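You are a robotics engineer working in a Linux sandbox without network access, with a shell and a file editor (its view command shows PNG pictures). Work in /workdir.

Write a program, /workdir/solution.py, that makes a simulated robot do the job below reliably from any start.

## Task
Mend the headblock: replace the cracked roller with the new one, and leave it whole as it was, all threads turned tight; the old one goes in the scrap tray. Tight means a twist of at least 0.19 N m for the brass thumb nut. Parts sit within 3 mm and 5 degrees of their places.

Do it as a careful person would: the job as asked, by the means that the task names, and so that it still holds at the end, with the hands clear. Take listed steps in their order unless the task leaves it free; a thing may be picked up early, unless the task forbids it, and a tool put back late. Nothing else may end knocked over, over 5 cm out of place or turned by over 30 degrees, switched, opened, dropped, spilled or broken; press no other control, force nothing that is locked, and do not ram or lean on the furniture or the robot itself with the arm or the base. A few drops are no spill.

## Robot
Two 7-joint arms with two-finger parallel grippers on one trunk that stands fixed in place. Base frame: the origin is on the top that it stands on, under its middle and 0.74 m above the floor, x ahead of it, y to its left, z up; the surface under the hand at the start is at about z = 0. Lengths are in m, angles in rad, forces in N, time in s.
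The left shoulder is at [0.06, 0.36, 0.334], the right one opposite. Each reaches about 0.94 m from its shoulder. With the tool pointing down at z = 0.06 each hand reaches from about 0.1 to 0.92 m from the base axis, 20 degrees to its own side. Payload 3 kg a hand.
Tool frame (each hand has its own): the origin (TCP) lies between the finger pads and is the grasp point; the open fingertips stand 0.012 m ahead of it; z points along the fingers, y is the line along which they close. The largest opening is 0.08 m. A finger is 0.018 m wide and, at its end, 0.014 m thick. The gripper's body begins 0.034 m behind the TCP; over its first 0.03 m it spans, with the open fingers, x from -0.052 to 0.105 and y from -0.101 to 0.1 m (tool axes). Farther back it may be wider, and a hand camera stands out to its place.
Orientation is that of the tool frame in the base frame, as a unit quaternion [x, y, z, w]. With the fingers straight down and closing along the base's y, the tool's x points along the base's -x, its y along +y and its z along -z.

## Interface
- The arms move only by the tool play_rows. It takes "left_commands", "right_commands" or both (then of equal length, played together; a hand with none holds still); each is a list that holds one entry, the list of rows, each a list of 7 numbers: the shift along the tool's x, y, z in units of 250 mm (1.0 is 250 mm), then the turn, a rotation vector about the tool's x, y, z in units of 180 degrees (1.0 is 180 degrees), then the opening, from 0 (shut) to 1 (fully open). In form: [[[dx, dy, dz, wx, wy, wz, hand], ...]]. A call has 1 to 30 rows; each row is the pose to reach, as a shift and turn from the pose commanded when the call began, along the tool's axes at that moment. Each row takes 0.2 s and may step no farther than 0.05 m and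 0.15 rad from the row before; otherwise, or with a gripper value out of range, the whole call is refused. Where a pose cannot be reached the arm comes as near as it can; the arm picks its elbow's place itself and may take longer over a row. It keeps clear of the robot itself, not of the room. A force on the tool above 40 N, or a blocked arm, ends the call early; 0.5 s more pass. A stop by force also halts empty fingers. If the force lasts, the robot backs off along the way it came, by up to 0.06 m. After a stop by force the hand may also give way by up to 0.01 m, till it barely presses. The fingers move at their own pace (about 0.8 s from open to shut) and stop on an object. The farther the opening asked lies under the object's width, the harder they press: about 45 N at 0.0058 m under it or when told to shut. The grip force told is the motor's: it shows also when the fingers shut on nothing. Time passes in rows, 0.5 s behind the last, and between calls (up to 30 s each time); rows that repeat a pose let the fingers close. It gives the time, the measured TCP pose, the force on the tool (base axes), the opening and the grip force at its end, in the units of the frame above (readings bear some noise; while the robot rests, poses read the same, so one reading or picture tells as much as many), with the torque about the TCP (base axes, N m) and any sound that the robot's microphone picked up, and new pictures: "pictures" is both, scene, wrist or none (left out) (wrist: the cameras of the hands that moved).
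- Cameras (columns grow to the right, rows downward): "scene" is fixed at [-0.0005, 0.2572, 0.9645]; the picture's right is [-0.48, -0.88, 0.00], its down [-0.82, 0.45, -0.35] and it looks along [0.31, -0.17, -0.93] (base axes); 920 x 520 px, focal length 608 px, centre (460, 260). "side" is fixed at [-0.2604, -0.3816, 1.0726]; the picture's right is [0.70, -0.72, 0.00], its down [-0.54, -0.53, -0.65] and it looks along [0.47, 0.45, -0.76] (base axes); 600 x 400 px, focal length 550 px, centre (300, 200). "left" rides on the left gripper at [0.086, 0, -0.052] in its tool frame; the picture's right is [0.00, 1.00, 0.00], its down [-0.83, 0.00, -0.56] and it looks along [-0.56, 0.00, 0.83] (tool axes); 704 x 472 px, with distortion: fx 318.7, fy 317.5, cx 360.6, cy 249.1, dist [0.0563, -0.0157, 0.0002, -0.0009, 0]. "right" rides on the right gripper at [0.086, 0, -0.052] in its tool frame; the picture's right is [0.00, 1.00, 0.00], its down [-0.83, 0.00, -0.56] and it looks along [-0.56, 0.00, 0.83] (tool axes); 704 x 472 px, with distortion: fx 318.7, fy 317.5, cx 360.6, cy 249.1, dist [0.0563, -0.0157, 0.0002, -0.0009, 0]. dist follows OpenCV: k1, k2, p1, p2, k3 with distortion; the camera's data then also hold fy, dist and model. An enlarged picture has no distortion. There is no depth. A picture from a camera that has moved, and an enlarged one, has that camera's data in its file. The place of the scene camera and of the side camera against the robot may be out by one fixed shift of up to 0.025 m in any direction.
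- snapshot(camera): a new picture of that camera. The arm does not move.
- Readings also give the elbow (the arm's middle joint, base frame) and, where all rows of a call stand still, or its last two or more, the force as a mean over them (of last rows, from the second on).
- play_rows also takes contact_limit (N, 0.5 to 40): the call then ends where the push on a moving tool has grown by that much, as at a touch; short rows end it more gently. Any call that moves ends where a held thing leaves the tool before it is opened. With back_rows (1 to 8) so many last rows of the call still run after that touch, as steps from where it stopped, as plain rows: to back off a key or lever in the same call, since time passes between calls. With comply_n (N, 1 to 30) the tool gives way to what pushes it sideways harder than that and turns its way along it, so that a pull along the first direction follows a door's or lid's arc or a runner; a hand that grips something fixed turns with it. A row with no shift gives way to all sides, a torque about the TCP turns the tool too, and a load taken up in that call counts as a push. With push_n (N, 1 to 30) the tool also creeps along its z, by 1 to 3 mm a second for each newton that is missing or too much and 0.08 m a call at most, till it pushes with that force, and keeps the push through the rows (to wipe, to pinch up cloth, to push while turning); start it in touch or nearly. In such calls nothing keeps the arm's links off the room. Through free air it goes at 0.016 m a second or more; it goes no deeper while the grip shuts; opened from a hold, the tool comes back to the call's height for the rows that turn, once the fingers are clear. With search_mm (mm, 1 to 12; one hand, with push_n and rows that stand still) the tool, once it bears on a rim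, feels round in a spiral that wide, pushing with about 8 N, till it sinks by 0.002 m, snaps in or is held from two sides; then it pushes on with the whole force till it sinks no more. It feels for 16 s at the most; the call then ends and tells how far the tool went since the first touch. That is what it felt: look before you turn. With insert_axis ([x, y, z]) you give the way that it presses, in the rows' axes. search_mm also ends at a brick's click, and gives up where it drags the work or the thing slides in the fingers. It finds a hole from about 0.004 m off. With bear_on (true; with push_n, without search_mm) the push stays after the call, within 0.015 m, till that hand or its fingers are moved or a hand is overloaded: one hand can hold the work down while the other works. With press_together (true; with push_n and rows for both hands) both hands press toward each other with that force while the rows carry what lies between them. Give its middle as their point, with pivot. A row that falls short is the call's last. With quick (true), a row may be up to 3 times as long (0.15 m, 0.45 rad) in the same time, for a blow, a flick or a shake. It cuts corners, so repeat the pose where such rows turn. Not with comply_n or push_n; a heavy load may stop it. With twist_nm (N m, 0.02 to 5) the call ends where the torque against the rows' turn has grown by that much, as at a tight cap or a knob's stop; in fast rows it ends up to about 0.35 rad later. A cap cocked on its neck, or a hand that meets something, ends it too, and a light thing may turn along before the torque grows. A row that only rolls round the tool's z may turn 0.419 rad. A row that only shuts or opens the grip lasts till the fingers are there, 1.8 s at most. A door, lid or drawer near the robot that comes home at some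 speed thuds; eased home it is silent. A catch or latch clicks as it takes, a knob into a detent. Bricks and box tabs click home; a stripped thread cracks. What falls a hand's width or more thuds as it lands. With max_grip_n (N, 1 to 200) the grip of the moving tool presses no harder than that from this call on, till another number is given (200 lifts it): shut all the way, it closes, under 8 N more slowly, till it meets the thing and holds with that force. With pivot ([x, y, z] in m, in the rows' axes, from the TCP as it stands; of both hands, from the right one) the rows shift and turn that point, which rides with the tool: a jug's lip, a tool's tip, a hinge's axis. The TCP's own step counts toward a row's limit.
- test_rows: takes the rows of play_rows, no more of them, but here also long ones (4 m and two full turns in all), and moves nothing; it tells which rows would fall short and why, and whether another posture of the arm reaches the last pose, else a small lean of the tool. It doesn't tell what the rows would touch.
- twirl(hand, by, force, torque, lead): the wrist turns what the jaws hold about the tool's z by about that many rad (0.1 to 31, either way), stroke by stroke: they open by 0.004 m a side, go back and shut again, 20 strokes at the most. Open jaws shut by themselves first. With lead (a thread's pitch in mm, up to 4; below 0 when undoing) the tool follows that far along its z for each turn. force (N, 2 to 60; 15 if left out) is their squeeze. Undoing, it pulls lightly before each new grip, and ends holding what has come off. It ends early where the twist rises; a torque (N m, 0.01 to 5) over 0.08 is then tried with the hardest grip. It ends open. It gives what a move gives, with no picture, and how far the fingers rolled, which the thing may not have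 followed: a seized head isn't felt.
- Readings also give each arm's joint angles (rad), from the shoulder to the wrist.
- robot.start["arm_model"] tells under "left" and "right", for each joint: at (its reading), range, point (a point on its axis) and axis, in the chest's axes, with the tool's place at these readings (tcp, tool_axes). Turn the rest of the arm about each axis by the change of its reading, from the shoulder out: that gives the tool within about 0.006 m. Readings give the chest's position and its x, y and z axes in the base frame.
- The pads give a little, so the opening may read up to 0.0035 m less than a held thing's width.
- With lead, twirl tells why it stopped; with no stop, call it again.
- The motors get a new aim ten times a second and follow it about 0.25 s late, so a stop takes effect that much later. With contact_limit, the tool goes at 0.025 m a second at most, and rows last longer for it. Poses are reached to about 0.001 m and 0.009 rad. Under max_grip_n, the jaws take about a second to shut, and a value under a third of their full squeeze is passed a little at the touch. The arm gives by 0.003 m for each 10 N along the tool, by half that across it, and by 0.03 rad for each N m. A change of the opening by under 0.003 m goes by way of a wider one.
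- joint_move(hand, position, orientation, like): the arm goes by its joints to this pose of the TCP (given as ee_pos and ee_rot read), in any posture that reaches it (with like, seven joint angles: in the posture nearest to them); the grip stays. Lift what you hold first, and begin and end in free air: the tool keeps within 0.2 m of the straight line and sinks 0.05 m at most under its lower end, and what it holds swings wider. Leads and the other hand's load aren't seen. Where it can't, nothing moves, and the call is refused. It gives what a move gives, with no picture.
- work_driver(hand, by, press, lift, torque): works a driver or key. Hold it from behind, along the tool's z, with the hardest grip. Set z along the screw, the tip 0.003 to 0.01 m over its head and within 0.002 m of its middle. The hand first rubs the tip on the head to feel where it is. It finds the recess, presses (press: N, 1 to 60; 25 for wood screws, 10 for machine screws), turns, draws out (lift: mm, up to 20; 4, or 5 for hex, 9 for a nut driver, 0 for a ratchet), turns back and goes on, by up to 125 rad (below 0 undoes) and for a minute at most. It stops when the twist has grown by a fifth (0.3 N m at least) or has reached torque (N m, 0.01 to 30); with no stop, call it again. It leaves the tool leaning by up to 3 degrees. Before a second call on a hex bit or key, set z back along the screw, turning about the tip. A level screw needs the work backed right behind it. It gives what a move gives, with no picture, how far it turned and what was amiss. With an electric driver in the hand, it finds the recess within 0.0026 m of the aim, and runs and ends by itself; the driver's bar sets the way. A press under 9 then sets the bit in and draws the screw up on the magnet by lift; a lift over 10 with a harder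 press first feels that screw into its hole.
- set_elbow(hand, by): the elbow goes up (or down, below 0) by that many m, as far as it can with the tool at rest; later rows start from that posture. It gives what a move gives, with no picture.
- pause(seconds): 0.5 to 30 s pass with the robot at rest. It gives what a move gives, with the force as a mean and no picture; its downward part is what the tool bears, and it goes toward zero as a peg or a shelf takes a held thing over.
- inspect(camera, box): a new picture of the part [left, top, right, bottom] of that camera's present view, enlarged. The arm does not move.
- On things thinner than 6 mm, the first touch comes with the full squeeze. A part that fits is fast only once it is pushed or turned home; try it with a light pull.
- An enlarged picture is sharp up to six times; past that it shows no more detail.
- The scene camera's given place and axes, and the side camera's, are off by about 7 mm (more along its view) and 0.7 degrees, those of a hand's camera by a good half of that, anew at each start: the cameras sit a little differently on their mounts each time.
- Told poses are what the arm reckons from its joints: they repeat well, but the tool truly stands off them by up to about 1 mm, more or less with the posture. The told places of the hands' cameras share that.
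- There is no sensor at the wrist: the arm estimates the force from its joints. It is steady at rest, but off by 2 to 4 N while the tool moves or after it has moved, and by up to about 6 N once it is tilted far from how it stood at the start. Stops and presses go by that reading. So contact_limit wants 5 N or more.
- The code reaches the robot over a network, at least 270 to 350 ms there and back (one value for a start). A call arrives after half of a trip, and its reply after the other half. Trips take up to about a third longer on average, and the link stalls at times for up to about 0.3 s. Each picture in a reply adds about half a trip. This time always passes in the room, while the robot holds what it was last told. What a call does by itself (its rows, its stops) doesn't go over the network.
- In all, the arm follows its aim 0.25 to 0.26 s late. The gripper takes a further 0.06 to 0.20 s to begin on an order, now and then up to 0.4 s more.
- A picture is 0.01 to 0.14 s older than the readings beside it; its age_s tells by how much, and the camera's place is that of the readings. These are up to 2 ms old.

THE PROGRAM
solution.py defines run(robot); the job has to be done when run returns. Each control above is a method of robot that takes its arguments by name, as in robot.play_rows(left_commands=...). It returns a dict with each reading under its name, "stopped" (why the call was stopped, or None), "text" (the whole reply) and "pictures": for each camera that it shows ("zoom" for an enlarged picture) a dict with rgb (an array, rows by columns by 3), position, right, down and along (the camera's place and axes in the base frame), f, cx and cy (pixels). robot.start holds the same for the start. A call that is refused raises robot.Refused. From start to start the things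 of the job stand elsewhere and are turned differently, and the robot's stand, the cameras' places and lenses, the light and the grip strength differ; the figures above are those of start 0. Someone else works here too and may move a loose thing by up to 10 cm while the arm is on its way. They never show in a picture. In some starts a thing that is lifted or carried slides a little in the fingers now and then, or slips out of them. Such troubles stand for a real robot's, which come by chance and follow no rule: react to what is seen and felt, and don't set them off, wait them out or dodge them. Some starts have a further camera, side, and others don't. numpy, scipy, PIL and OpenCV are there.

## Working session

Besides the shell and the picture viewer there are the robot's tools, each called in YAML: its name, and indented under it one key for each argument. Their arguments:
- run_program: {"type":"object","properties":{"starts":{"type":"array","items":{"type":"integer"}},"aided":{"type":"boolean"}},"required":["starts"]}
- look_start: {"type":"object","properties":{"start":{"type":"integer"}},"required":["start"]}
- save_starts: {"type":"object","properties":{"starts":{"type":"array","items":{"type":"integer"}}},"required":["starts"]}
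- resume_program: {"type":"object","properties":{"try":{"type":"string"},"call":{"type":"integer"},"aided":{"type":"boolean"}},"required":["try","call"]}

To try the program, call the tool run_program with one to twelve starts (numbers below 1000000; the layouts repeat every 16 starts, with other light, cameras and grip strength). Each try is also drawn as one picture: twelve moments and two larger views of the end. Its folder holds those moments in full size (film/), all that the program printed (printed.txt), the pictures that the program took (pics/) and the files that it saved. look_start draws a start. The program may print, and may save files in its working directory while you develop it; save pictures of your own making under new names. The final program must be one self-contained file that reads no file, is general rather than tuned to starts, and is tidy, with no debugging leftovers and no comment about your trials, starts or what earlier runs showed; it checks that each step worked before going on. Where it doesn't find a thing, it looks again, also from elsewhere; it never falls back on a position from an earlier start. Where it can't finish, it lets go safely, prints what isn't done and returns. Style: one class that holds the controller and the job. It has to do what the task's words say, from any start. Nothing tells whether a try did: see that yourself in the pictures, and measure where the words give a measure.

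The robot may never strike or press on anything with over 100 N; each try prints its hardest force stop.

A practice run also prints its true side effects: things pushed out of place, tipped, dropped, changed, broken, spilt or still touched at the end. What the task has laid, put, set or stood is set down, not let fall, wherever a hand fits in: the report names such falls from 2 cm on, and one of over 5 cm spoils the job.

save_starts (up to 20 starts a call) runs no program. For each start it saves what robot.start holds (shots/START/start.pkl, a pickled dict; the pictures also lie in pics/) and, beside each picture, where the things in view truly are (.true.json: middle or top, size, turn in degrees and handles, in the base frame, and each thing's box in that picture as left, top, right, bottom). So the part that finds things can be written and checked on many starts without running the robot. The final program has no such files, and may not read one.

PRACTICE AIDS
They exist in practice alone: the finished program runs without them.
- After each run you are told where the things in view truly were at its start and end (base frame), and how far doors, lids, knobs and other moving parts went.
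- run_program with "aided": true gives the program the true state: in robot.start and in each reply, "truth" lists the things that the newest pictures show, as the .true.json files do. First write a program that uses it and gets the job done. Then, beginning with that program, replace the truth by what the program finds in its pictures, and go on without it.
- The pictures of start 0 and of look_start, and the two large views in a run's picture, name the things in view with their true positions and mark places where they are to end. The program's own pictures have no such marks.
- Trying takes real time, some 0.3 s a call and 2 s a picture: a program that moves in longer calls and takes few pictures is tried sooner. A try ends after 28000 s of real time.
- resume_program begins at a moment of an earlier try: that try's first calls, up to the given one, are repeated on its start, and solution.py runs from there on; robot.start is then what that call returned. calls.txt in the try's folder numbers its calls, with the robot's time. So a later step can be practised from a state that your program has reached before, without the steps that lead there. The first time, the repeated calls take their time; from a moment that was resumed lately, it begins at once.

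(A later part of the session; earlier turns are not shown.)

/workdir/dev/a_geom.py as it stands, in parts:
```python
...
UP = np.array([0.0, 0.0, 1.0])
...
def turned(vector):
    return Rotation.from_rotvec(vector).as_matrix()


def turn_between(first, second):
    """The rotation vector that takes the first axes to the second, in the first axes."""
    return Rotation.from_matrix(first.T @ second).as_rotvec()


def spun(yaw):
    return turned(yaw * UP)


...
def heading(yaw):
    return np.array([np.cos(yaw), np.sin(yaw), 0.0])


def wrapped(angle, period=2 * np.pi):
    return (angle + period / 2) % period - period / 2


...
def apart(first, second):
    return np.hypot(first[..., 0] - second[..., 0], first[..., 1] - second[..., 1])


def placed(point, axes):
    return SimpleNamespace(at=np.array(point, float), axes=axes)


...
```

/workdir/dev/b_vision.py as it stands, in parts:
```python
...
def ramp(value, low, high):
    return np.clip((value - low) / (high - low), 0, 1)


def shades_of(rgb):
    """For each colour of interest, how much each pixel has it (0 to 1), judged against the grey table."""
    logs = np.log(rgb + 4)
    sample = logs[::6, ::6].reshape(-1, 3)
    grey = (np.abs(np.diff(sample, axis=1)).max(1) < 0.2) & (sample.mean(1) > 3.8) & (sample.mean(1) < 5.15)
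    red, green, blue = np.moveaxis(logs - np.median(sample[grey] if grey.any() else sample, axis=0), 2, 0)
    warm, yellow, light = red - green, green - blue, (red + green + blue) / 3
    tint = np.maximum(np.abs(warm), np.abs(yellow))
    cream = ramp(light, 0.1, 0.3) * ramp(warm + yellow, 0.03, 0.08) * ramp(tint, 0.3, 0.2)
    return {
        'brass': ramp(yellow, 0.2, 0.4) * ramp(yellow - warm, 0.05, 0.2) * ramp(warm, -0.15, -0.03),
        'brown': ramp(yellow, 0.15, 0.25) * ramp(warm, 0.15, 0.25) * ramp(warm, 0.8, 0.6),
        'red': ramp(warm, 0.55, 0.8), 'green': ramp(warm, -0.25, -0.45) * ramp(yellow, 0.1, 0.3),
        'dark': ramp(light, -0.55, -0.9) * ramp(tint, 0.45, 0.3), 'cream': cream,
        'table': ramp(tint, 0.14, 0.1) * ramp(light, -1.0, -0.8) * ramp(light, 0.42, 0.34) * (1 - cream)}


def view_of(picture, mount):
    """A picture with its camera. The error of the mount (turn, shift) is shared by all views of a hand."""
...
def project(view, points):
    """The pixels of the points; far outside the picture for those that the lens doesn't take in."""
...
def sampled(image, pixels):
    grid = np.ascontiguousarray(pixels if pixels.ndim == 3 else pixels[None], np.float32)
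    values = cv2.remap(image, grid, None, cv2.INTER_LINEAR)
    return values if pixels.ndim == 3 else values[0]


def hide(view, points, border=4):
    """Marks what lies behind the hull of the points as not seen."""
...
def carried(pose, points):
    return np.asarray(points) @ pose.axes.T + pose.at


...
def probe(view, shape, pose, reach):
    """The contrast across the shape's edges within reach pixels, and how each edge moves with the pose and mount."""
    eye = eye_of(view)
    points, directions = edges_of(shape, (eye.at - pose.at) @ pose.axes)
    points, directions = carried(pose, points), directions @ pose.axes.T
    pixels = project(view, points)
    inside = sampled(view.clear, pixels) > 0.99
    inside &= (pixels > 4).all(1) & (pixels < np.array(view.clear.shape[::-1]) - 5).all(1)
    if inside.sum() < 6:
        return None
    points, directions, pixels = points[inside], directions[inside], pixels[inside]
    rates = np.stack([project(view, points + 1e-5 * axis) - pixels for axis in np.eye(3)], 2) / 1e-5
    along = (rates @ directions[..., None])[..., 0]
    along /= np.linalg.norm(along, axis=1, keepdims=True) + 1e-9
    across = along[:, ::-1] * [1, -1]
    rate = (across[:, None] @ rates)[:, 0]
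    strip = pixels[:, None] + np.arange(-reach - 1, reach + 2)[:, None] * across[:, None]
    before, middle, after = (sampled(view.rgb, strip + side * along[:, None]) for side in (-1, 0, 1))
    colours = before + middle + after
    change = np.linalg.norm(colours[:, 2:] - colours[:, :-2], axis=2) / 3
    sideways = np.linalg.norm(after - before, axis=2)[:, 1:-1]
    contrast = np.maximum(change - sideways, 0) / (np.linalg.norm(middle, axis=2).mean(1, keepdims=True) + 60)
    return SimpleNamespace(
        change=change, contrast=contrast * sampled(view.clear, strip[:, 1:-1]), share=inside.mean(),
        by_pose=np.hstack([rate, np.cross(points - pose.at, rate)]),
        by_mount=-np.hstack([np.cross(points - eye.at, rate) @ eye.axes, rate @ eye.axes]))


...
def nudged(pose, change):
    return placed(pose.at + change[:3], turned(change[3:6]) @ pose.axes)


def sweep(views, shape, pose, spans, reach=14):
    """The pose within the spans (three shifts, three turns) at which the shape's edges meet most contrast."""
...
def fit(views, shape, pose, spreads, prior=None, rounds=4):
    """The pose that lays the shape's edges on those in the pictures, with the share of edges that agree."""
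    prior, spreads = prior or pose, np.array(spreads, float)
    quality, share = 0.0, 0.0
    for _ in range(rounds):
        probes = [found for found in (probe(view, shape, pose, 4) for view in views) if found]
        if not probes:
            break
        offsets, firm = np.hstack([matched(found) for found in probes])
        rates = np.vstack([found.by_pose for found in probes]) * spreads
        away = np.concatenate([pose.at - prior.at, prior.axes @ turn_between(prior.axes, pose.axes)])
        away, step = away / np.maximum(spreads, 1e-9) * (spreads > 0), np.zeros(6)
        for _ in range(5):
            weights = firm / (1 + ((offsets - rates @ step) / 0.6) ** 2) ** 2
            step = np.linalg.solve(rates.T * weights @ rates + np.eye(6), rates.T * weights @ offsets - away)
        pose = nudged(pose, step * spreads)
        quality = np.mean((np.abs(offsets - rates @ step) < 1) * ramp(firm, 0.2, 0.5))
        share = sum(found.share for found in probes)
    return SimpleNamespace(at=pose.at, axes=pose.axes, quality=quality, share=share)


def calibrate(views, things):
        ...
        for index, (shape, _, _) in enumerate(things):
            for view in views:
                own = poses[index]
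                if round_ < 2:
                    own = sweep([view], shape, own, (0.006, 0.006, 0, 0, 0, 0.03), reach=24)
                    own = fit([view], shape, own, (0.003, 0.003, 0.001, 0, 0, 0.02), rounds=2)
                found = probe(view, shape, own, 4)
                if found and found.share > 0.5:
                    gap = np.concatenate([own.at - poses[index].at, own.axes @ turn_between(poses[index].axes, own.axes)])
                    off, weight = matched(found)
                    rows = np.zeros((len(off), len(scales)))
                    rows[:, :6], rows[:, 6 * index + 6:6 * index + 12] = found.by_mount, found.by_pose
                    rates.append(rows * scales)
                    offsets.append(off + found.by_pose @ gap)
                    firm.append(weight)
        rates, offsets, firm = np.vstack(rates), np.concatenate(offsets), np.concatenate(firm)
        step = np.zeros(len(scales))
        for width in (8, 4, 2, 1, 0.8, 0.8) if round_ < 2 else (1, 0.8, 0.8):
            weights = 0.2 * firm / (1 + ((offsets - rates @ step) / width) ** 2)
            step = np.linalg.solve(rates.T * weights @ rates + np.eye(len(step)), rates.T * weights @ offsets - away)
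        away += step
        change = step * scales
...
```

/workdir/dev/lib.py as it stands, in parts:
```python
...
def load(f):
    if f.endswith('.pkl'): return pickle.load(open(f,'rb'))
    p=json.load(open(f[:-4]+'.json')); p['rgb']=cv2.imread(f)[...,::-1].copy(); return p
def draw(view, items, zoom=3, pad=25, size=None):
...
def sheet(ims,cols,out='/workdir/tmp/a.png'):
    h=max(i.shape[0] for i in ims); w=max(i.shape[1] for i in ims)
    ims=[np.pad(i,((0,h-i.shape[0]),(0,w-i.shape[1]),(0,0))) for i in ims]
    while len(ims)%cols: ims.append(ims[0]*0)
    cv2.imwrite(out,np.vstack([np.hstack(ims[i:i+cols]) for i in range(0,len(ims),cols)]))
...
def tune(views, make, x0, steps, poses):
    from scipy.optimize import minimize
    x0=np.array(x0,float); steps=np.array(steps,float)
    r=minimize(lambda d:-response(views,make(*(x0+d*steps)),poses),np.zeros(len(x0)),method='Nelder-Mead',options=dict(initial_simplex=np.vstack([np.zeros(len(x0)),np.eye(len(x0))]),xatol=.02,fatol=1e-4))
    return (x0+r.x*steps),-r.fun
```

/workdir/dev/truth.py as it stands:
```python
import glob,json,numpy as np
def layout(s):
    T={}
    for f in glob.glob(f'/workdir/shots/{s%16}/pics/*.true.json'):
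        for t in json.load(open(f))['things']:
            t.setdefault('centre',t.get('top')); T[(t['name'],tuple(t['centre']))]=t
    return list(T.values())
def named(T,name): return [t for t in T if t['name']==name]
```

View /workdir/tmp/a.png

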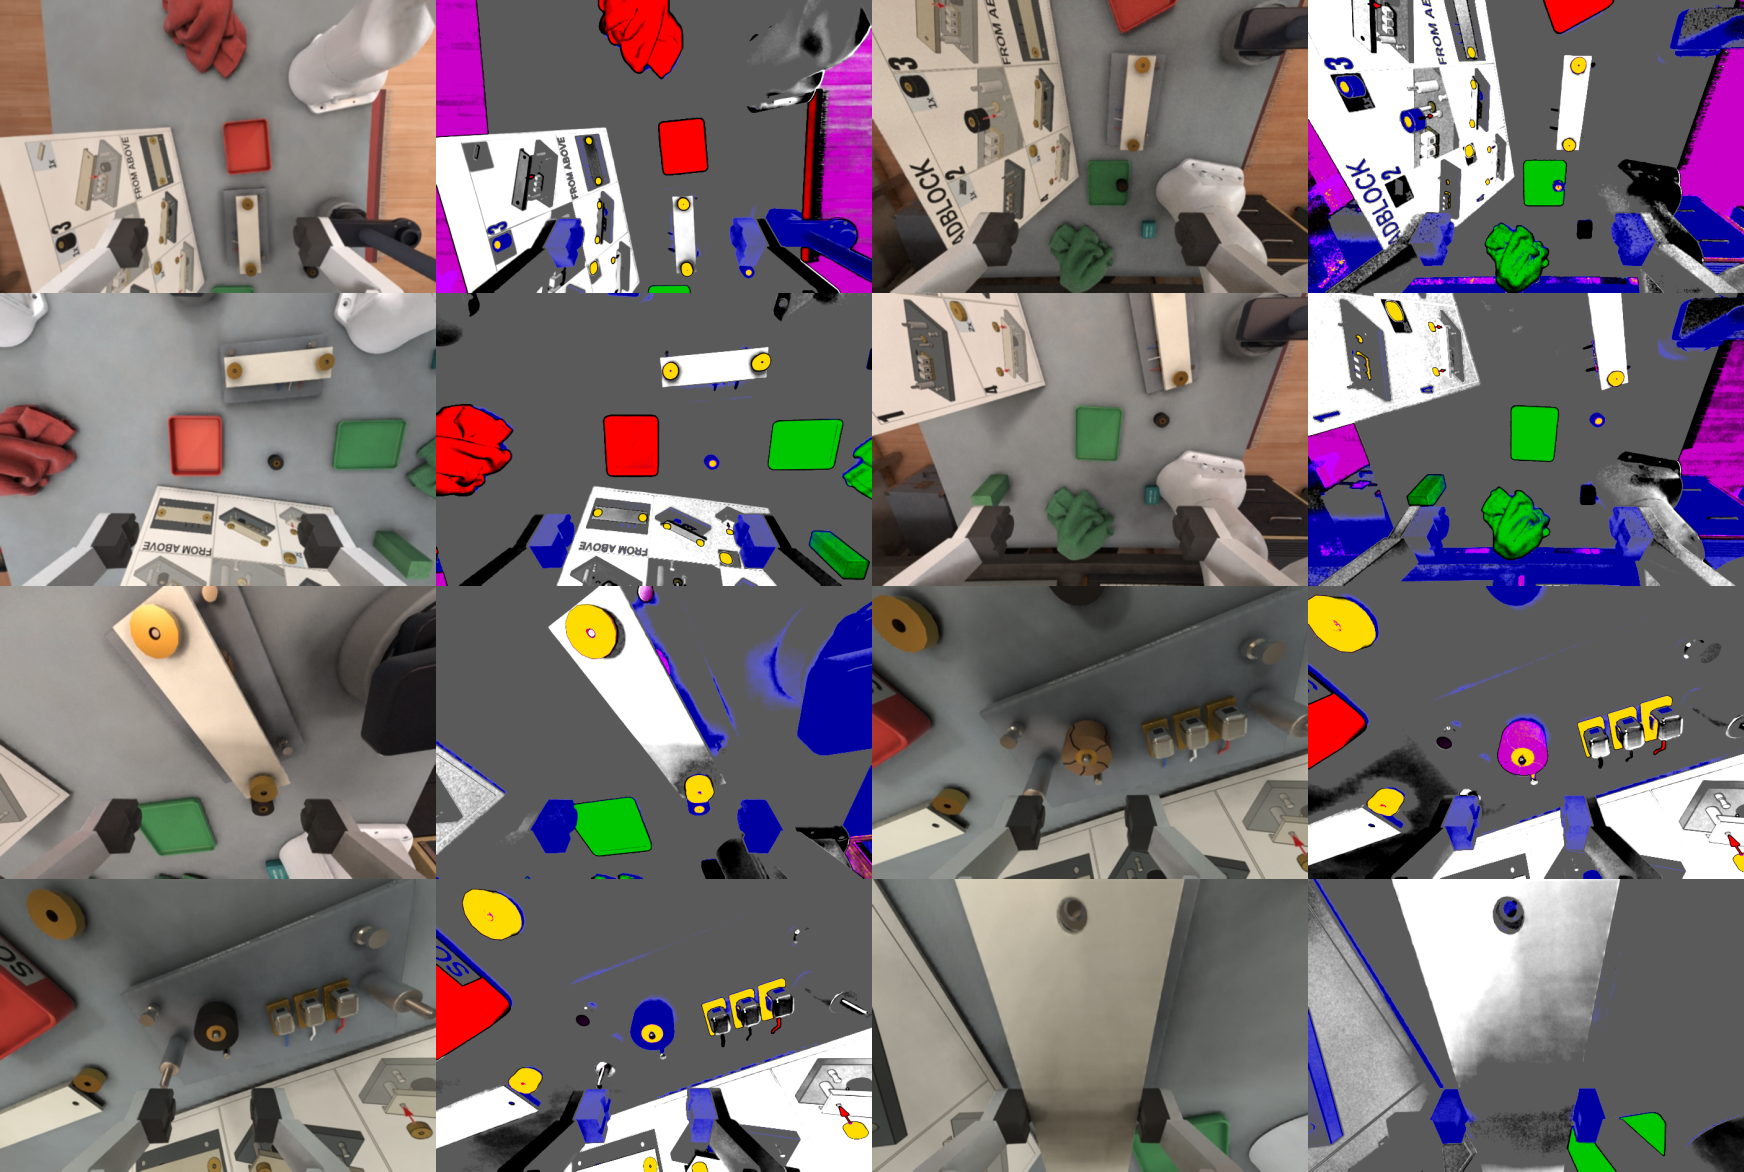

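```bash
cd /workdir; python3 - <<'E'
s=open('dev/b_vision.py').read()
s=s.replace("ramp(light, 0.42, 0.34)","ramp(light, 0.7, 0.55)")
s=s.replace("""        by_pose=np.hstack([rate, np.cross(points - pose.at, rate)]),""","""        by_pose=np.hstack([rate @ pose.axes, np.cross(points - pose.at, rate) @ pose.axes]),""")
s=s.replace("""    return placed(pose.at + change[:3], turned(change[3:6]) @ pose.axes)
""","""    return placed(pose.at + pose.axes @ change[:3], pose.axes @ turned(change[3:6]))


def gap_between(first, second):
    return np.concatenate([(second.at - first.at) @ first.axes, turn_between(first.axes, second.axes)])
""")
s=s.replace("""        away = np.concatenate([pose.at - prior.at, prior.axes @ turn_between(prior.axes, pose.axes)])
        away, step = away / np.maximum(spreads, 1e-9) * (spreads > 0), np.zeros(6)
""","""        away, step = gap_between(prior, pose) / np.maximum(spreads, 1e-9) * (spreads > 0), np.zeros(6)
""")
s=s.replace("""                    gap = np.concatenate([own.at - poses[index].at, own.axes @ turn_between(poses[index].axes, own.axes)])
""","")
s=s.replace("found.by_pose @ gap)","found.by_pose @ gap_between(poses[index], own))")
s+='''

# ---------------------------------------------------------------- finding things by their colours

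def overhead(views, shade, grid):
    """How much the views, on average, show the shade at the grid's points."""
    total, seen = 0, 0
    for view in views:
        pixels = project(view, grid)
        clear = sampled(view.clear, pixels)
        total, seen = total + clear * sampled(view.shades[shade], pixels), seen + clear
    return (total / np.maximum(seen, 1)).astype(np.float32)


def likely_poses(views, shape, middle, reach, yaws, count=3):
    """The upright poses at the middle's height, within reach of it, where the shape's colours show best."""
    cell = shape.cell
    radius = max(np.hypot(abs(x) + hx, abs(y) + hy) + ring[1] for _, _, _, (x, y, hx, hy), ring in shape.colours)
    rim = int(np.ceil(radius / cell))
    xs, ys = (centre + cell * np.arange(-rim - int(far / cell), rim + int(far / cell) + 1)
              for centre, far in zip(middle, np.broadcast_to(reach, 2)))
    plane = np.stack([*np.meshgrid(xs, ys, indexing='ij'), np.full((len(xs), len(ys)), middle[2])], -1)
    maps = {(shade, z): overhead(views, shade, plane + z * UP) for shade, z in {patch[:2] for patch in shape.colours}}
    around = cell * np.stack(np.meshgrid(*[np.arange(-rim, rim + 1)] * 2, indexing='ij'), -1)
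    scores = []
    for yaw in yaws:
        local, kernels = around @ spun(yaw)[:2, :2], dict.fromkeys(maps, 0)
        for shade, z, weight, (x, y, hx, hy), (inner, outer) in shape.colours:
            distance = np.linalg.norm(np.maximum(np.abs(local - [x, y]) - [hx, hy], 0), axis=2)
            region = (distance >= inner) & (distance <= outer)
            kernels[shade, z] = kernels[shade, z] + weight * region / region.sum()
        scores.append(sum(cv2.filter2D(maps[key], -1, kernels[key].astype(np.float32)) for key in maps))
    scores = np.array(scores)[:, rim:-rim, rim:-rim]
    peaks = np.argwhere((scores == ndimage.maximum_filter(scores, (5, 11, 11))) & (scores > 0.15))
    peaks = sorted(peaks, key=lambda peak: -scores[tuple(peak)])[:count]
    return [(scores[turn, row, column], placed(plane[row + rim, column + rim], spun(yaws[turn])))
            for turn, row, column in peaks]


def sightings(views, shape, middle, reach, yaws=(0.0,), count=3):
    """The likely poses, fitted to the edges, best first; each has a merit from its colours and edges."""
    found, turn = [], 0.1 * (len(yaws) > 1)
    for score, pose in likely_poses(views, shape, middle, reach, yaws, count):
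        pose = sweep(views, shape, pose, (1.5 * shape.cell, 1.5 * shape.cell, 0, 0, 0, turn), reach=18)
        pose = fit(views, shape, pose, (0.003, 0.003, 0.0003, 0, 0, turn))
        pose.colour, pose.merit = score, score * pose.quality
        found.append(pose)
    return sorted(found, key=lambda pose: -pose.merit)


# ---------------------------------------------------------------- the things
# Each shape has its origin in its middle (fixed things: on the table) and z up. Its edges are
# rounds (x, y, radius, low, high), rings (x, y, radius, z) and lines; its colours are patches
# (shade, z, weight, box, range of distance from the box); its tops are points to keep clear of.

def frame_lines(half_x, half_y, z, x=0.0, y=0.0, corner=0.0):
    return [((x - half_x + corner, y + side * half_y, z), (x + half_x - corner, y + side * half_y, z)) for side in (-1, 1)] \\
        + [((x + side * half_x, y - half_y + corner, z), (x + side * half_x, y + half_y - corner, z)) for side in (-1, 1)]


def slab(half_x, half_y, z, x=0.0, y=0.0):
    xs, ys = (np.linspace(-half, half, int(half / 0.005) + 2) for half in (half_x, half_y))
    return np.array([(x + along, y + across, z) for along in xs for across in ys])


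def disc(radius, z, x=0.0, y=0.0):
    return np.array([(x, y, z) + radius * heading(angle) for angle in np.linspace(0, 2 * np.pi, int(800 * radius) + 5)])


def shaped(cell=0.002, rounds=(), rings=(), lines=(), colours=(), tops=None, **sizes):
    return SimpleNamespace(cell=cell, rounds=rounds, rings=rings, lines=lines, colours=colours, tops=tops, **sizes)


def tray_shape(shade, half_x, half_y, height):
    box = (0, 0, half_x - 0.008, half_y - 0.008)
    rim = [np.linspace(start, end, 15) for start, end in frame_lines(half_x - 0.002, half_y - 0.002, height)]
    return shaped(0.004, lines=frame_lines(half_x, half_y, height, corner=0.012),
                  colours=[(shade, 0.6 * height, 1, box, (0, 0.003)), (shade, 0.6 * height, -1.5, box, (0.02, 0.035))],
                  tops=np.vstack(rim + [slab(half_x, half_y, TRAY_FLOOR)]), half=(half_x, half_y))


def roller_shape(shade):
    return shaped(rounds=[(0, 0, 0.016, -0.01, 0.01)],
                  rings=[(0, 0, radius, z) for radius in (0.003, 0.007) for z in (-0.0102, 0.0102)],
                  colours=[('brass', 0.01, 0.6, POINT, (0.003, 0.0065)), ('brass', 0.01, -0.6, POINT, (0.01, 0.016)),
                           (shade, 0.01, 0.6, POINT, (0.009, 0.014)), (shade, 0.0, -0.4, POINT, (0.03, 0.04))],
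                  tops=disc(0.016, 0.01), half=(0.016, 0.016, 0.01), widths=(0.028, 0.034), shade=shade)


POINT = (0, 0, 0, 0)
TRAY_FLOOR = 0.004
STUDS = np.array([[0.078, 0.0, 0.0], [-0.078, 0.0, 0.0]])
SPINDLE = np.array([0.036, -0.012, 0.0])
NUT_SEAT, COVER_SEAT, ROLLER_SEAT = 0.065, 0.0525, 0.034
NUT = shaped(rounds=[(0, 0, 0.01325, -0.003, 0.007)], rings=[(0, 0, 0.00315, 0.007)],
             colours=[('brass', 0.004, 1, POINT, (0.005, 0.012)), ('brass', 0.004, -1, POINT, (0.02, 0.028))],
             tops=disc(0.0135, 0.007), half=(0.0135, 0.0135, 0.007), widths=(0.0225, 0.0285), shade='brass')
NEW_ROLLER, OLD_ROLLER = roller_shape('dark'), roller_shape('brown')
COVER = shaped(0.004, lines=frame_lines(0.094, 0.025, 0.0055),
               colours=[('cream', 0.0055, 1, (0, 0, 0.085, 0.016), (0, 0.003)),
                        ('cream', 0.0055, -1, (0, 0, 0.085, 0.016), (0.02, 0.032))],
               tops=slab(0.094, 0.025, 0.0055), half=(0.094, 0.025, 0.0055), widths=(0.046, 0.053), shade='cream')
STUD = shaped(rounds=[(0, 0, 0.0029, 0.059, 0.069)], rings=[(0, 0, 0.002, 0.07)])
BLOCK = shaped(
    0.003, rings=[(x, y, 0.007, 0.054) for x, y, _ in STUDS] + [(x, y, 0.002, 0.07) for x, y, _ in STUDS]
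    + [(0.08, -0.036, 0.005, 0.038), (-0.07, -0.036, 0.005, 0.038), (0.036, 0.0095, 0.0076, 0.022)],
    rounds=[(x, y, 0.0029, 0.055, 0.069) for x, y, _ in STUDS],
    lines=frame_lines(0.1, 0.055, 0.016) + sum((frame_lines(0.0085, 0.015, 0.022, x, 0.006) for x in (-0.054, -0.033, -0.012)), []),
    colours=[('brass', 0.022, 1.4, (-0.033, 0.006, 0.028, 0.013), (0, 0.002)),
             ('brass', 0.022, -2, (-0.033, 0.006, 0.028, 0.013), (0.01, 0.022)),
             ('brass', 0.022, 0.3, (0.036, 0.0095, 0, 0), (0, 0.008)),
             ('table', 0.016, 0.3, (0, -0.035, 0.06, 0.008), (0, 0.002)), ('cream', 0.016, -1, (0, 0, 0.09, 0.045), (0, 0.002))],
    tops=np.vstack([slab(0.1, 0.055, 0.016), slab(0.03, 0.012, 0.04, -0.033, 0.004), disc(0.003, 0.046, 0.036, 0.0095),
                    disc(0.005, 0.038, 0.08, -0.036), disc(0.005, 0.038, -0.07, -0.036)]
                   + [disc(radius, z, x, y) for x, y, _ in STUDS for radius, z in ((0.007, 0.054), (0.003, 0.07))]),
    half=(0.1, 0.055))
SCRAP_TRAY, SPARES_TRAY = tray_shape('red', 0.065, 0.055, 0.028), tray_shape('green', 0.07, 0.055, 0.012)
LEAFLET = shaped(
    0.005, lines=[((-0.21, -0.0965, 0.002), (0.21, -0.0965, 0.002))]
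    + [((x, -0.0965, 0.002), (x, 0.0, 0.133)) for x in (-0.21, 0.21)],
    colours=[('cream', 0.015, 1.2, (0, -0.085, 0.2, 0.006), (0, 0.003)), ('cream', 0.0, -1.2, (0, -0.118, 0.2, 0.008), (0, 0.003))]
    + [('cream', 0.03, -0.4, (x, -0.075, 0.015, 0.012), (0, 0.003)) for x in (-0.235, 0.235)],
    tops=np.array([(x, y, 0.003 + 1.373 * (y + 0.0965)) for x, y, _ in slab(0.21, 0.0965, 0)]), half=(0.21, 0.0965))


def finger_corners(opening, side):
    """A finger's corners in the tool's frame."""
    return np.array([(x, side * (opening / 2 + y), z) for x in (-0.011, 0.011)
                     for y, z in ((0, 0.012), (0.015, 0.012), (0, -0.012), (0.04, -0.02), (0.02, -0.04), (0.06, -0.04))])
'''
open('dev/b_vision.py','w').write(s)
E
cat > tmp/s.py <<'E'
exec(open('dev/lib.py').read())
M=pickle.load(open('tmp/mounts.pkl','rb'))
def mk(f,mount,opening=.08):
    p=load(f); v=view_of(p,mount)
    if 'ee' in p:
        tool=placed(p['ee'][0],Rotation.from_quat(p['ee'][1]).as_matrix())
        for side in (-1,1): hide(v,carried(tool,finger_corners(opening,side)))
    return v
ims=[]
for s in (3,5,7,9):
  T=layout(s)
  for mount in (np.zeros(6),M[s]):
    views=[mk(f'runs/012_start{s}/survey{k}.pkl',mount) for k in (0,1,3)]
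    for name,sh,z,yaws in (('head cover',COVER,COVER_SEAT,np.radians(np.arange(0,180,6))),('scrap tray',SCRAP_TRAY,0,np.radians(np.arange(0,180,10))),('green spares tray',SPARES_TRAY,0,np.radians(np.arange(0,180,10))),('headblock leaflet',LEAFLET,0,np.radians(np.arange(-150,-29,4))),('new roller',NEW_ROLLER,.012,(0,)),('brass thumb nut',NUT,NUT_SEAT,(0,))):
        t=time.time(); F=sightings(views,sh,[.35,.05,z],(.35,.55),yaws); t=time.time()-t
        tr=named(T,name)
        print(s,name[:10],'%.1fs'%t,*['| e%.1f y%.1f c%.2f q%.2f'%(min(apart(f.at,np.array(x['centre'])) for x in tr)*1e3,np.degrees(wrapped(np.arctan2(f.axes[1,0],f.axes[0,0])-np.radians(tr[0]['yaw']),np.pi)),f.colour,f.quality) for f in F] if tr else [])
        if s==5 and mount.any(): ims.append(draw(views[2 if sh is not LEAFLET else 1],[(sh,F[0])],size=420))
sheet(ims+[cv2.resize((views[0].rgb*(.5+.5*views[0].clear[...,None]))[...,::-1].astype(np.uint8),(420,282))],4)
E
python3 tmp/s.py
```

```text
3 head cover 0.2s | e6.0 y-0.2 c0.76 q0.54 | e407.2 y-89.3 c0.65 q0.48 | e518.7 y8.2 c0.55 q0.45
3 scrap tray 0.1s | e3.1 y0.0 c1.00 q0.47 | e4.9 y72.9 c0.82 q0.20 | e4.4 y-82.1 c0.86 q0.17
3 green spar 0.1s
3 headblock  0.5s | e3.8 y0.4 c1.05 q0.44 | e262.2 y-69.4 c0.86 q0.41 | e231.6 y-69.4 c0.93 q0.33
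3 new roller 0.2s | e8.6 y-16.0 c0.74 q0.60 | e528.4 y-16.0 c0.56 q0.44 | e465.7 y-16.0 c0.43 q0.21
3 brass thum 0.1s | e5.4 y87.0 c0.84 q0.52 | e3.7 y87.0 c0.89 q0.45 | e229.1 y87.0 c0.37 q0.23
3 head cover 0.2s | e0.8 y0.5 c0.77 q0.61 | e404.3 y-88.9 c0.66 q0.50 | e515.1 y8.5 c0.55 q0.43
3 scrap tray 0.1s | e0.9 y-0.5 c1.00 q0.61 | e14.6 y-89.9 c0.88 q0.45 | e1.1 y74.1 c0.82 q0.17
3 green spar 0.2s
3 headblock  0.5s | e5.4 y0.8 c1.08 q0.61 | e259.9 y-68.9 c0.92 q0.43 | e232.1 y-68.9 c0.98 q0.34
3 new roller 0.2s | e3.0 y-16.0 c1.16 q0.89 | e525.9 y-16.0 c0.56 q0.43 | e464.5 y-16.0 c0.37 q0.20
3 brass thum 0.1s | e1.6 y87.0 c0.96 q0.73 | e0.7 y87.0 c0.92 q0.57 | e229.7 y87.0 c0.39 q0.34
5 head cover 0.2s | e1.8 y0.4 c0.75 q0.60 | e458.1 y-69.7 c0.56 q0.35 | e289.1 y-18.3 c0.61 q0.16
5 scrap tray 0.2s | e2.1 y-0.3 c1.00 q0.48 | e12.9 y-88.0 c0.89 q0.38 | e333.1 y88.4 c0.49 q0.24
5 green spar 0.1s
5 headblock  0.5s | e1.9 y-0.2 c0.95 q0.57 | e58.3 y0.1 c0.72 q0.35 | e88.0 y-0.3 c0.74 q0.34
5 new roller 0.2s | e1.7 y-18.0 c1.06 q0.71 | e849.9 y-18.0 c0.66 q0.30 | e517.7 y-18.0 c0.67 q0.20
5 brass thum 0.1s | e1.5 y-88.0 c0.96 q0.64 | e2.4 y-88.0 c0.97 q0.60 | e534.0 y-88.0 c0.63 q0.23
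5 head cover 0.2s | e1.0 y0.6 c0.75 q0.93 | e289.2 y-20.9 c0.61 q0.17 | e483.9 y-7.0 c0.55 q0.09
5 scrap tray 0.2s | e0.8 y0.2 c1.00 q0.75 | e13.0 y-89.8 c0.89 q0.50 | e329.9 y87.6 c0.50 q0.30
5 green spar 0.2s
5 headblock  0.5s | e4.1 y0.1 c0.98 q0.82 | e93.0 y0.1 c0.76 q0.60 | e57.8 y0.1 c0.74 q0.53
5 new roller 0.2s | e1.4 y-18.0 c1.09 q0.93 | e848.7 y-18.0 c0.67 q0.31 | e888.8 y-18.0 c0.65 q0.28
5 brass thum 0.1s | e0.6 y-88.0 c0.99 q0.91 | e1.0 y-88.0 c0.99 q0.85 | e527.4 y-88.0 c0.62 q0.24
7 head cover 0.2s | e5.7 y-0.1 c0.73 q0.47 | e451.5 y-44.5 c0.62 q0.16 | e520.8 y-12.4 c0.60 q0.12
7 scrap tray 0.2s | e5.1 y-0.2 c0.99 q0.48 | e6.5 y-2.3 c0.97 q0.48 | e11.6 y89.8 c0.87 q0.24
7 green spar 0.1s | e6.7 y-1.6 c1.00 q0.68 | e13.9 y89.1 c0.70 q0.33 | e181.2 y-88.9 c0.43 q0.10
7 headblock  0.5s | e8.2 y-1.7 c0.94 q0.54 | e270.5 y-54.5 c0.77 q0.60 | e97.8 y-0.7 c0.75 q0.48
7 new roller 0.2s | e7.7 y49.0 c0.78 q0.56 | e703.3 y49.0 c0.73 q0.26 | e728.4 y49.0 c0.68 q0.26
7 brass thum 0.1s | e4.6 y85.0 c0.89 q0.57 | e4.5 y85.0 c0.83 q0.44 | e404.6 y85.0 c0.72 q0.35
7 head cover 0.2s | e1.3 y0.0 c0.74 q0.72 | e443.7 y-43.2 c0.62 q0.18 | e516.6 y-21.6 c0.59 q0.15
7 scrap tray 0.2s | e1.4 y-2.7 c0.99 q0.51 | e5.2 y-89.9 c0.92 q0.44 | e0.8 y-0.0 c0.99 q0.39
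7 green spar 0.2s | e6.7 y-1.9 c1.00 q0.57 | e12.6 y-86.1 c0.71 q0.24 | e4.6 y73.3 c0.71 q0.14
7 headblock  0.5s | e3.6 y-0.8 c0.97 q0.70 | e266.4 y-54.3 c0.79 q0.60 | e76.5 y-0.8 c0.76 q0.47
7 new roller 0.2s | e2.9 y49.0 c1.02 q0.78 | e698.4 y49.0 c0.71 q0.32 | e728.8 y49.0 c0.68 q0.23
7 brass thum 0.1s | e2.5 y85.0 c0.99 q0.85 | e0.9 y85.0 c0.97 q0.72 | e549.0 y85.0 c0.67 q0.25
9 head cover 0.2s | e617.8 y66.6 c0.58 q0.50 | e2.8 y-0.4 c0.69 q0.42 | e545.8 y-41.8 c0.59 q0.02
9 scrap tray 0.2s | e6.4 y-0.3 c1.00 q0.83 | e12.6 y89.7 c0.86 q0.42 | e1.2 y72.9 c0.80 q0.21
9 green spar 0.2s | e6.3 y0.4 c1.00 q0.74 | e11.0 y74.5 c0.73 q0.16 | e236.3 y-63.8 c0.45 q0.19
9 headblock  0.5s | e4.6 y-0.0 c0.71 q0.60 | e39.9 y-0.0 c0.53 q0.37 | e109.0 y1.0 c0.58 q0.30
9 new roller 0.2s | e5.6 y7.0 c0.99 q0.63 | e526.9 y7.0 c0.55 q0.49 | e594.0 y7.0 c0.57 q0.14
9 brass thum 0.1s | e5.1 y73.0 c0.92 q0.52 | e4.7 y73.0 c0.92 q0.50 | e346.1 y73.0 c0.74 q0.34
9 head cover 0.2s | e0.5 y-0.1 c0.69 q0.94 | e598.2 y66.7 c0.57 q0.53 | e543.1 y-42.1 c0.65 q0.02
9 scrap tray 0.1s | e1.6 y0.2 c1.00 q0.52 | e9.1 y-82.7 c0.86 q0.28 | e3.3 y73.0 c0.81 q0.21
9 green spar 0.2s | e3.4 y0.1 c1.00 q0.77 | e14.1 y82.7 c0.73 q0.18 | e5.9 y-67.6 c0.72 q0.14
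9 headblock  0.5s | e2.4 y-0.3 c0.74 q0.84 | e104.9 y-0.3 c0.58 q0.43 | e73.2 y1.2 c0.49 q0.26
9 new roller 0.2s | e1.6 y7.0 c1.18 q0.95 | e521.8 y7.0 c0.55 q0.46 | e608.4 y7.0 c0.54 q0.41
9 brass thum 0.1s | e0.8 y73.0 c0.99 q0.88 | e1.2 y73.0 c0.99 q0.85 | e350.1 y73.0 c0.65 q0.33
```

View /workdir/tmp/a.png

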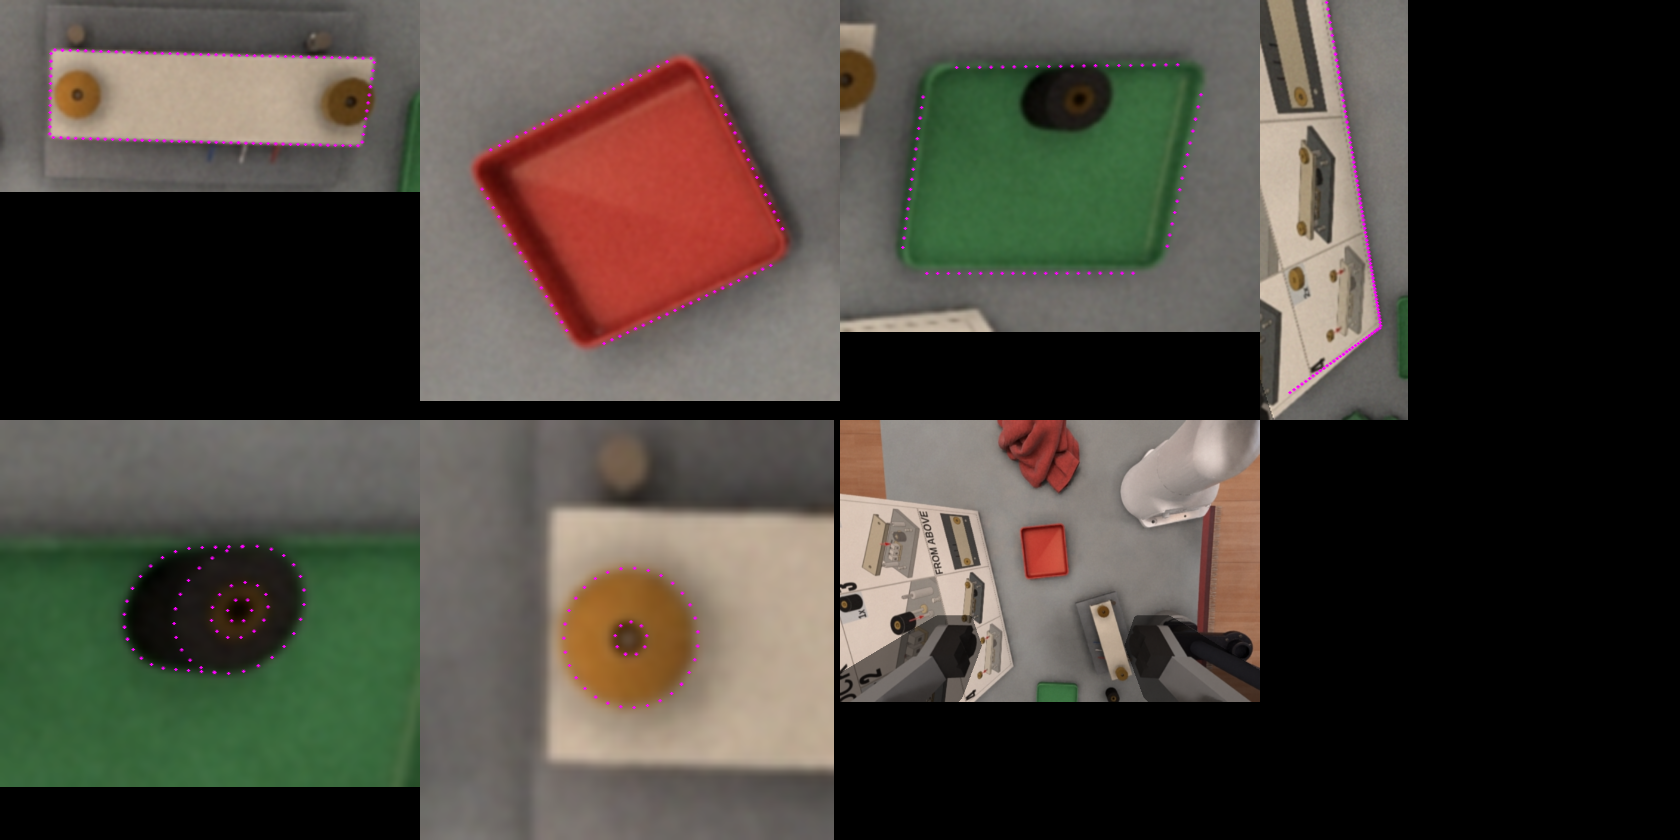

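```bash
cd /workdir; cat > tmp/s.py <<'E'
exec(open('dev/lib.py').read())
from collections import Counter
C=Counter()
for s in range(16):
    for t in layout(s):
        if 'size' in t: C[t['name'],tuple(t['size'])]+=1
for k,n in sorted(C.items()): print(k,n)
M=pickle.load(open('tmp/mounts.pkl','rb'))
for s in (3,5,7,9):
    views=[view_of(load(f),M[s]) for f in sorted(glob.glob(f'runs/012_start{s}/*.pkl'))]
    for sh,h in ((SCRAP_TRAY,.028),(SPARES_TRAY,.012)):
        F=sightings(views[-4:],sh,[.35,.05,0],(.35,.55),np.radians(np.arange(0,180,10)))[0]
        best=max((tune(views,lambda x,y,a,b,z,w:shaped(lines=[tuple(np.array(p)@spun(w).T for p in l) for l in frame_lines(a,b,z,x,y,.012)]),(0,0,sh.half[0]-d,sh.half[1]-d,h,0),(.001,.001,.001,.001,.001,.01),F) for d in (0,.001,.002,.004)),key=lambda r:r[1])
        print(s,best)
E
python3 tmp/s.py
```

```text
('brass thumb nut', (0.027, 0.027, 0.014)) 32
('cracked roller', (0.032, 0.03, 0.02)) 16
('green spares tray', (0.14, 0.11, 0.012)) 9
('green tile block', (0.045, 0.045, 0.095)) 16
('head cover', (0.188, 0.05, 0.011)) 16
('headblock', (0.2, 0.11, 0.07)) 16
('headblock leaflet', (0.42, 0.193, 0.265)) 16
('new roller', (0.032, 0.03, 0.02)) 16
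('plectrum tin', (0.06, 0.04, 0.016)) 2
('scrap tray', (0.124, 0.104)) 16
('scrap tray', (0.13, 0.11, 0.028)) 4
3 (array([-0.0014, -0.0005,  0.0635,  0.0549,  0.0273,  0.0096]), np.float64(0.863222062587738))
3 (array([ 0.0012,  0.0011,  0.0692,  0.0532,  0.0115, -0.0062]), np.float64(0.7035711407661438))
5 (array([ 0.0009, -0.0009,  0.0638,  0.0536,  0.0288, -0.0031]), np.float64(0.8391035199165344))
5 (array([0.    , 0.0002, 0.0687, 0.0527, 0.0118, 0.0066]), np.float64(0.7034240961074829))
7 (array([0.001 , 0.0001, 0.0649, 0.0544, 0.0269, 0.0161]), np.float64(0.8333746194839478))
7 (array([ 0.0003,  0.0002,  0.0693,  0.054 ,  0.0119, -0.0036]), np.float64(0.6941729784011841))
9 (array([ 0.0015, -0.0008,  0.0638,  0.054 ,  0.0285, -0.0051]), np.float64(0.9278033971786499))
9 (array([ 0.0016, -0.0015,  0.069 ,  0.054 ,  0.0114,  0.0009]), np.float64(0.7437683343887329))
```

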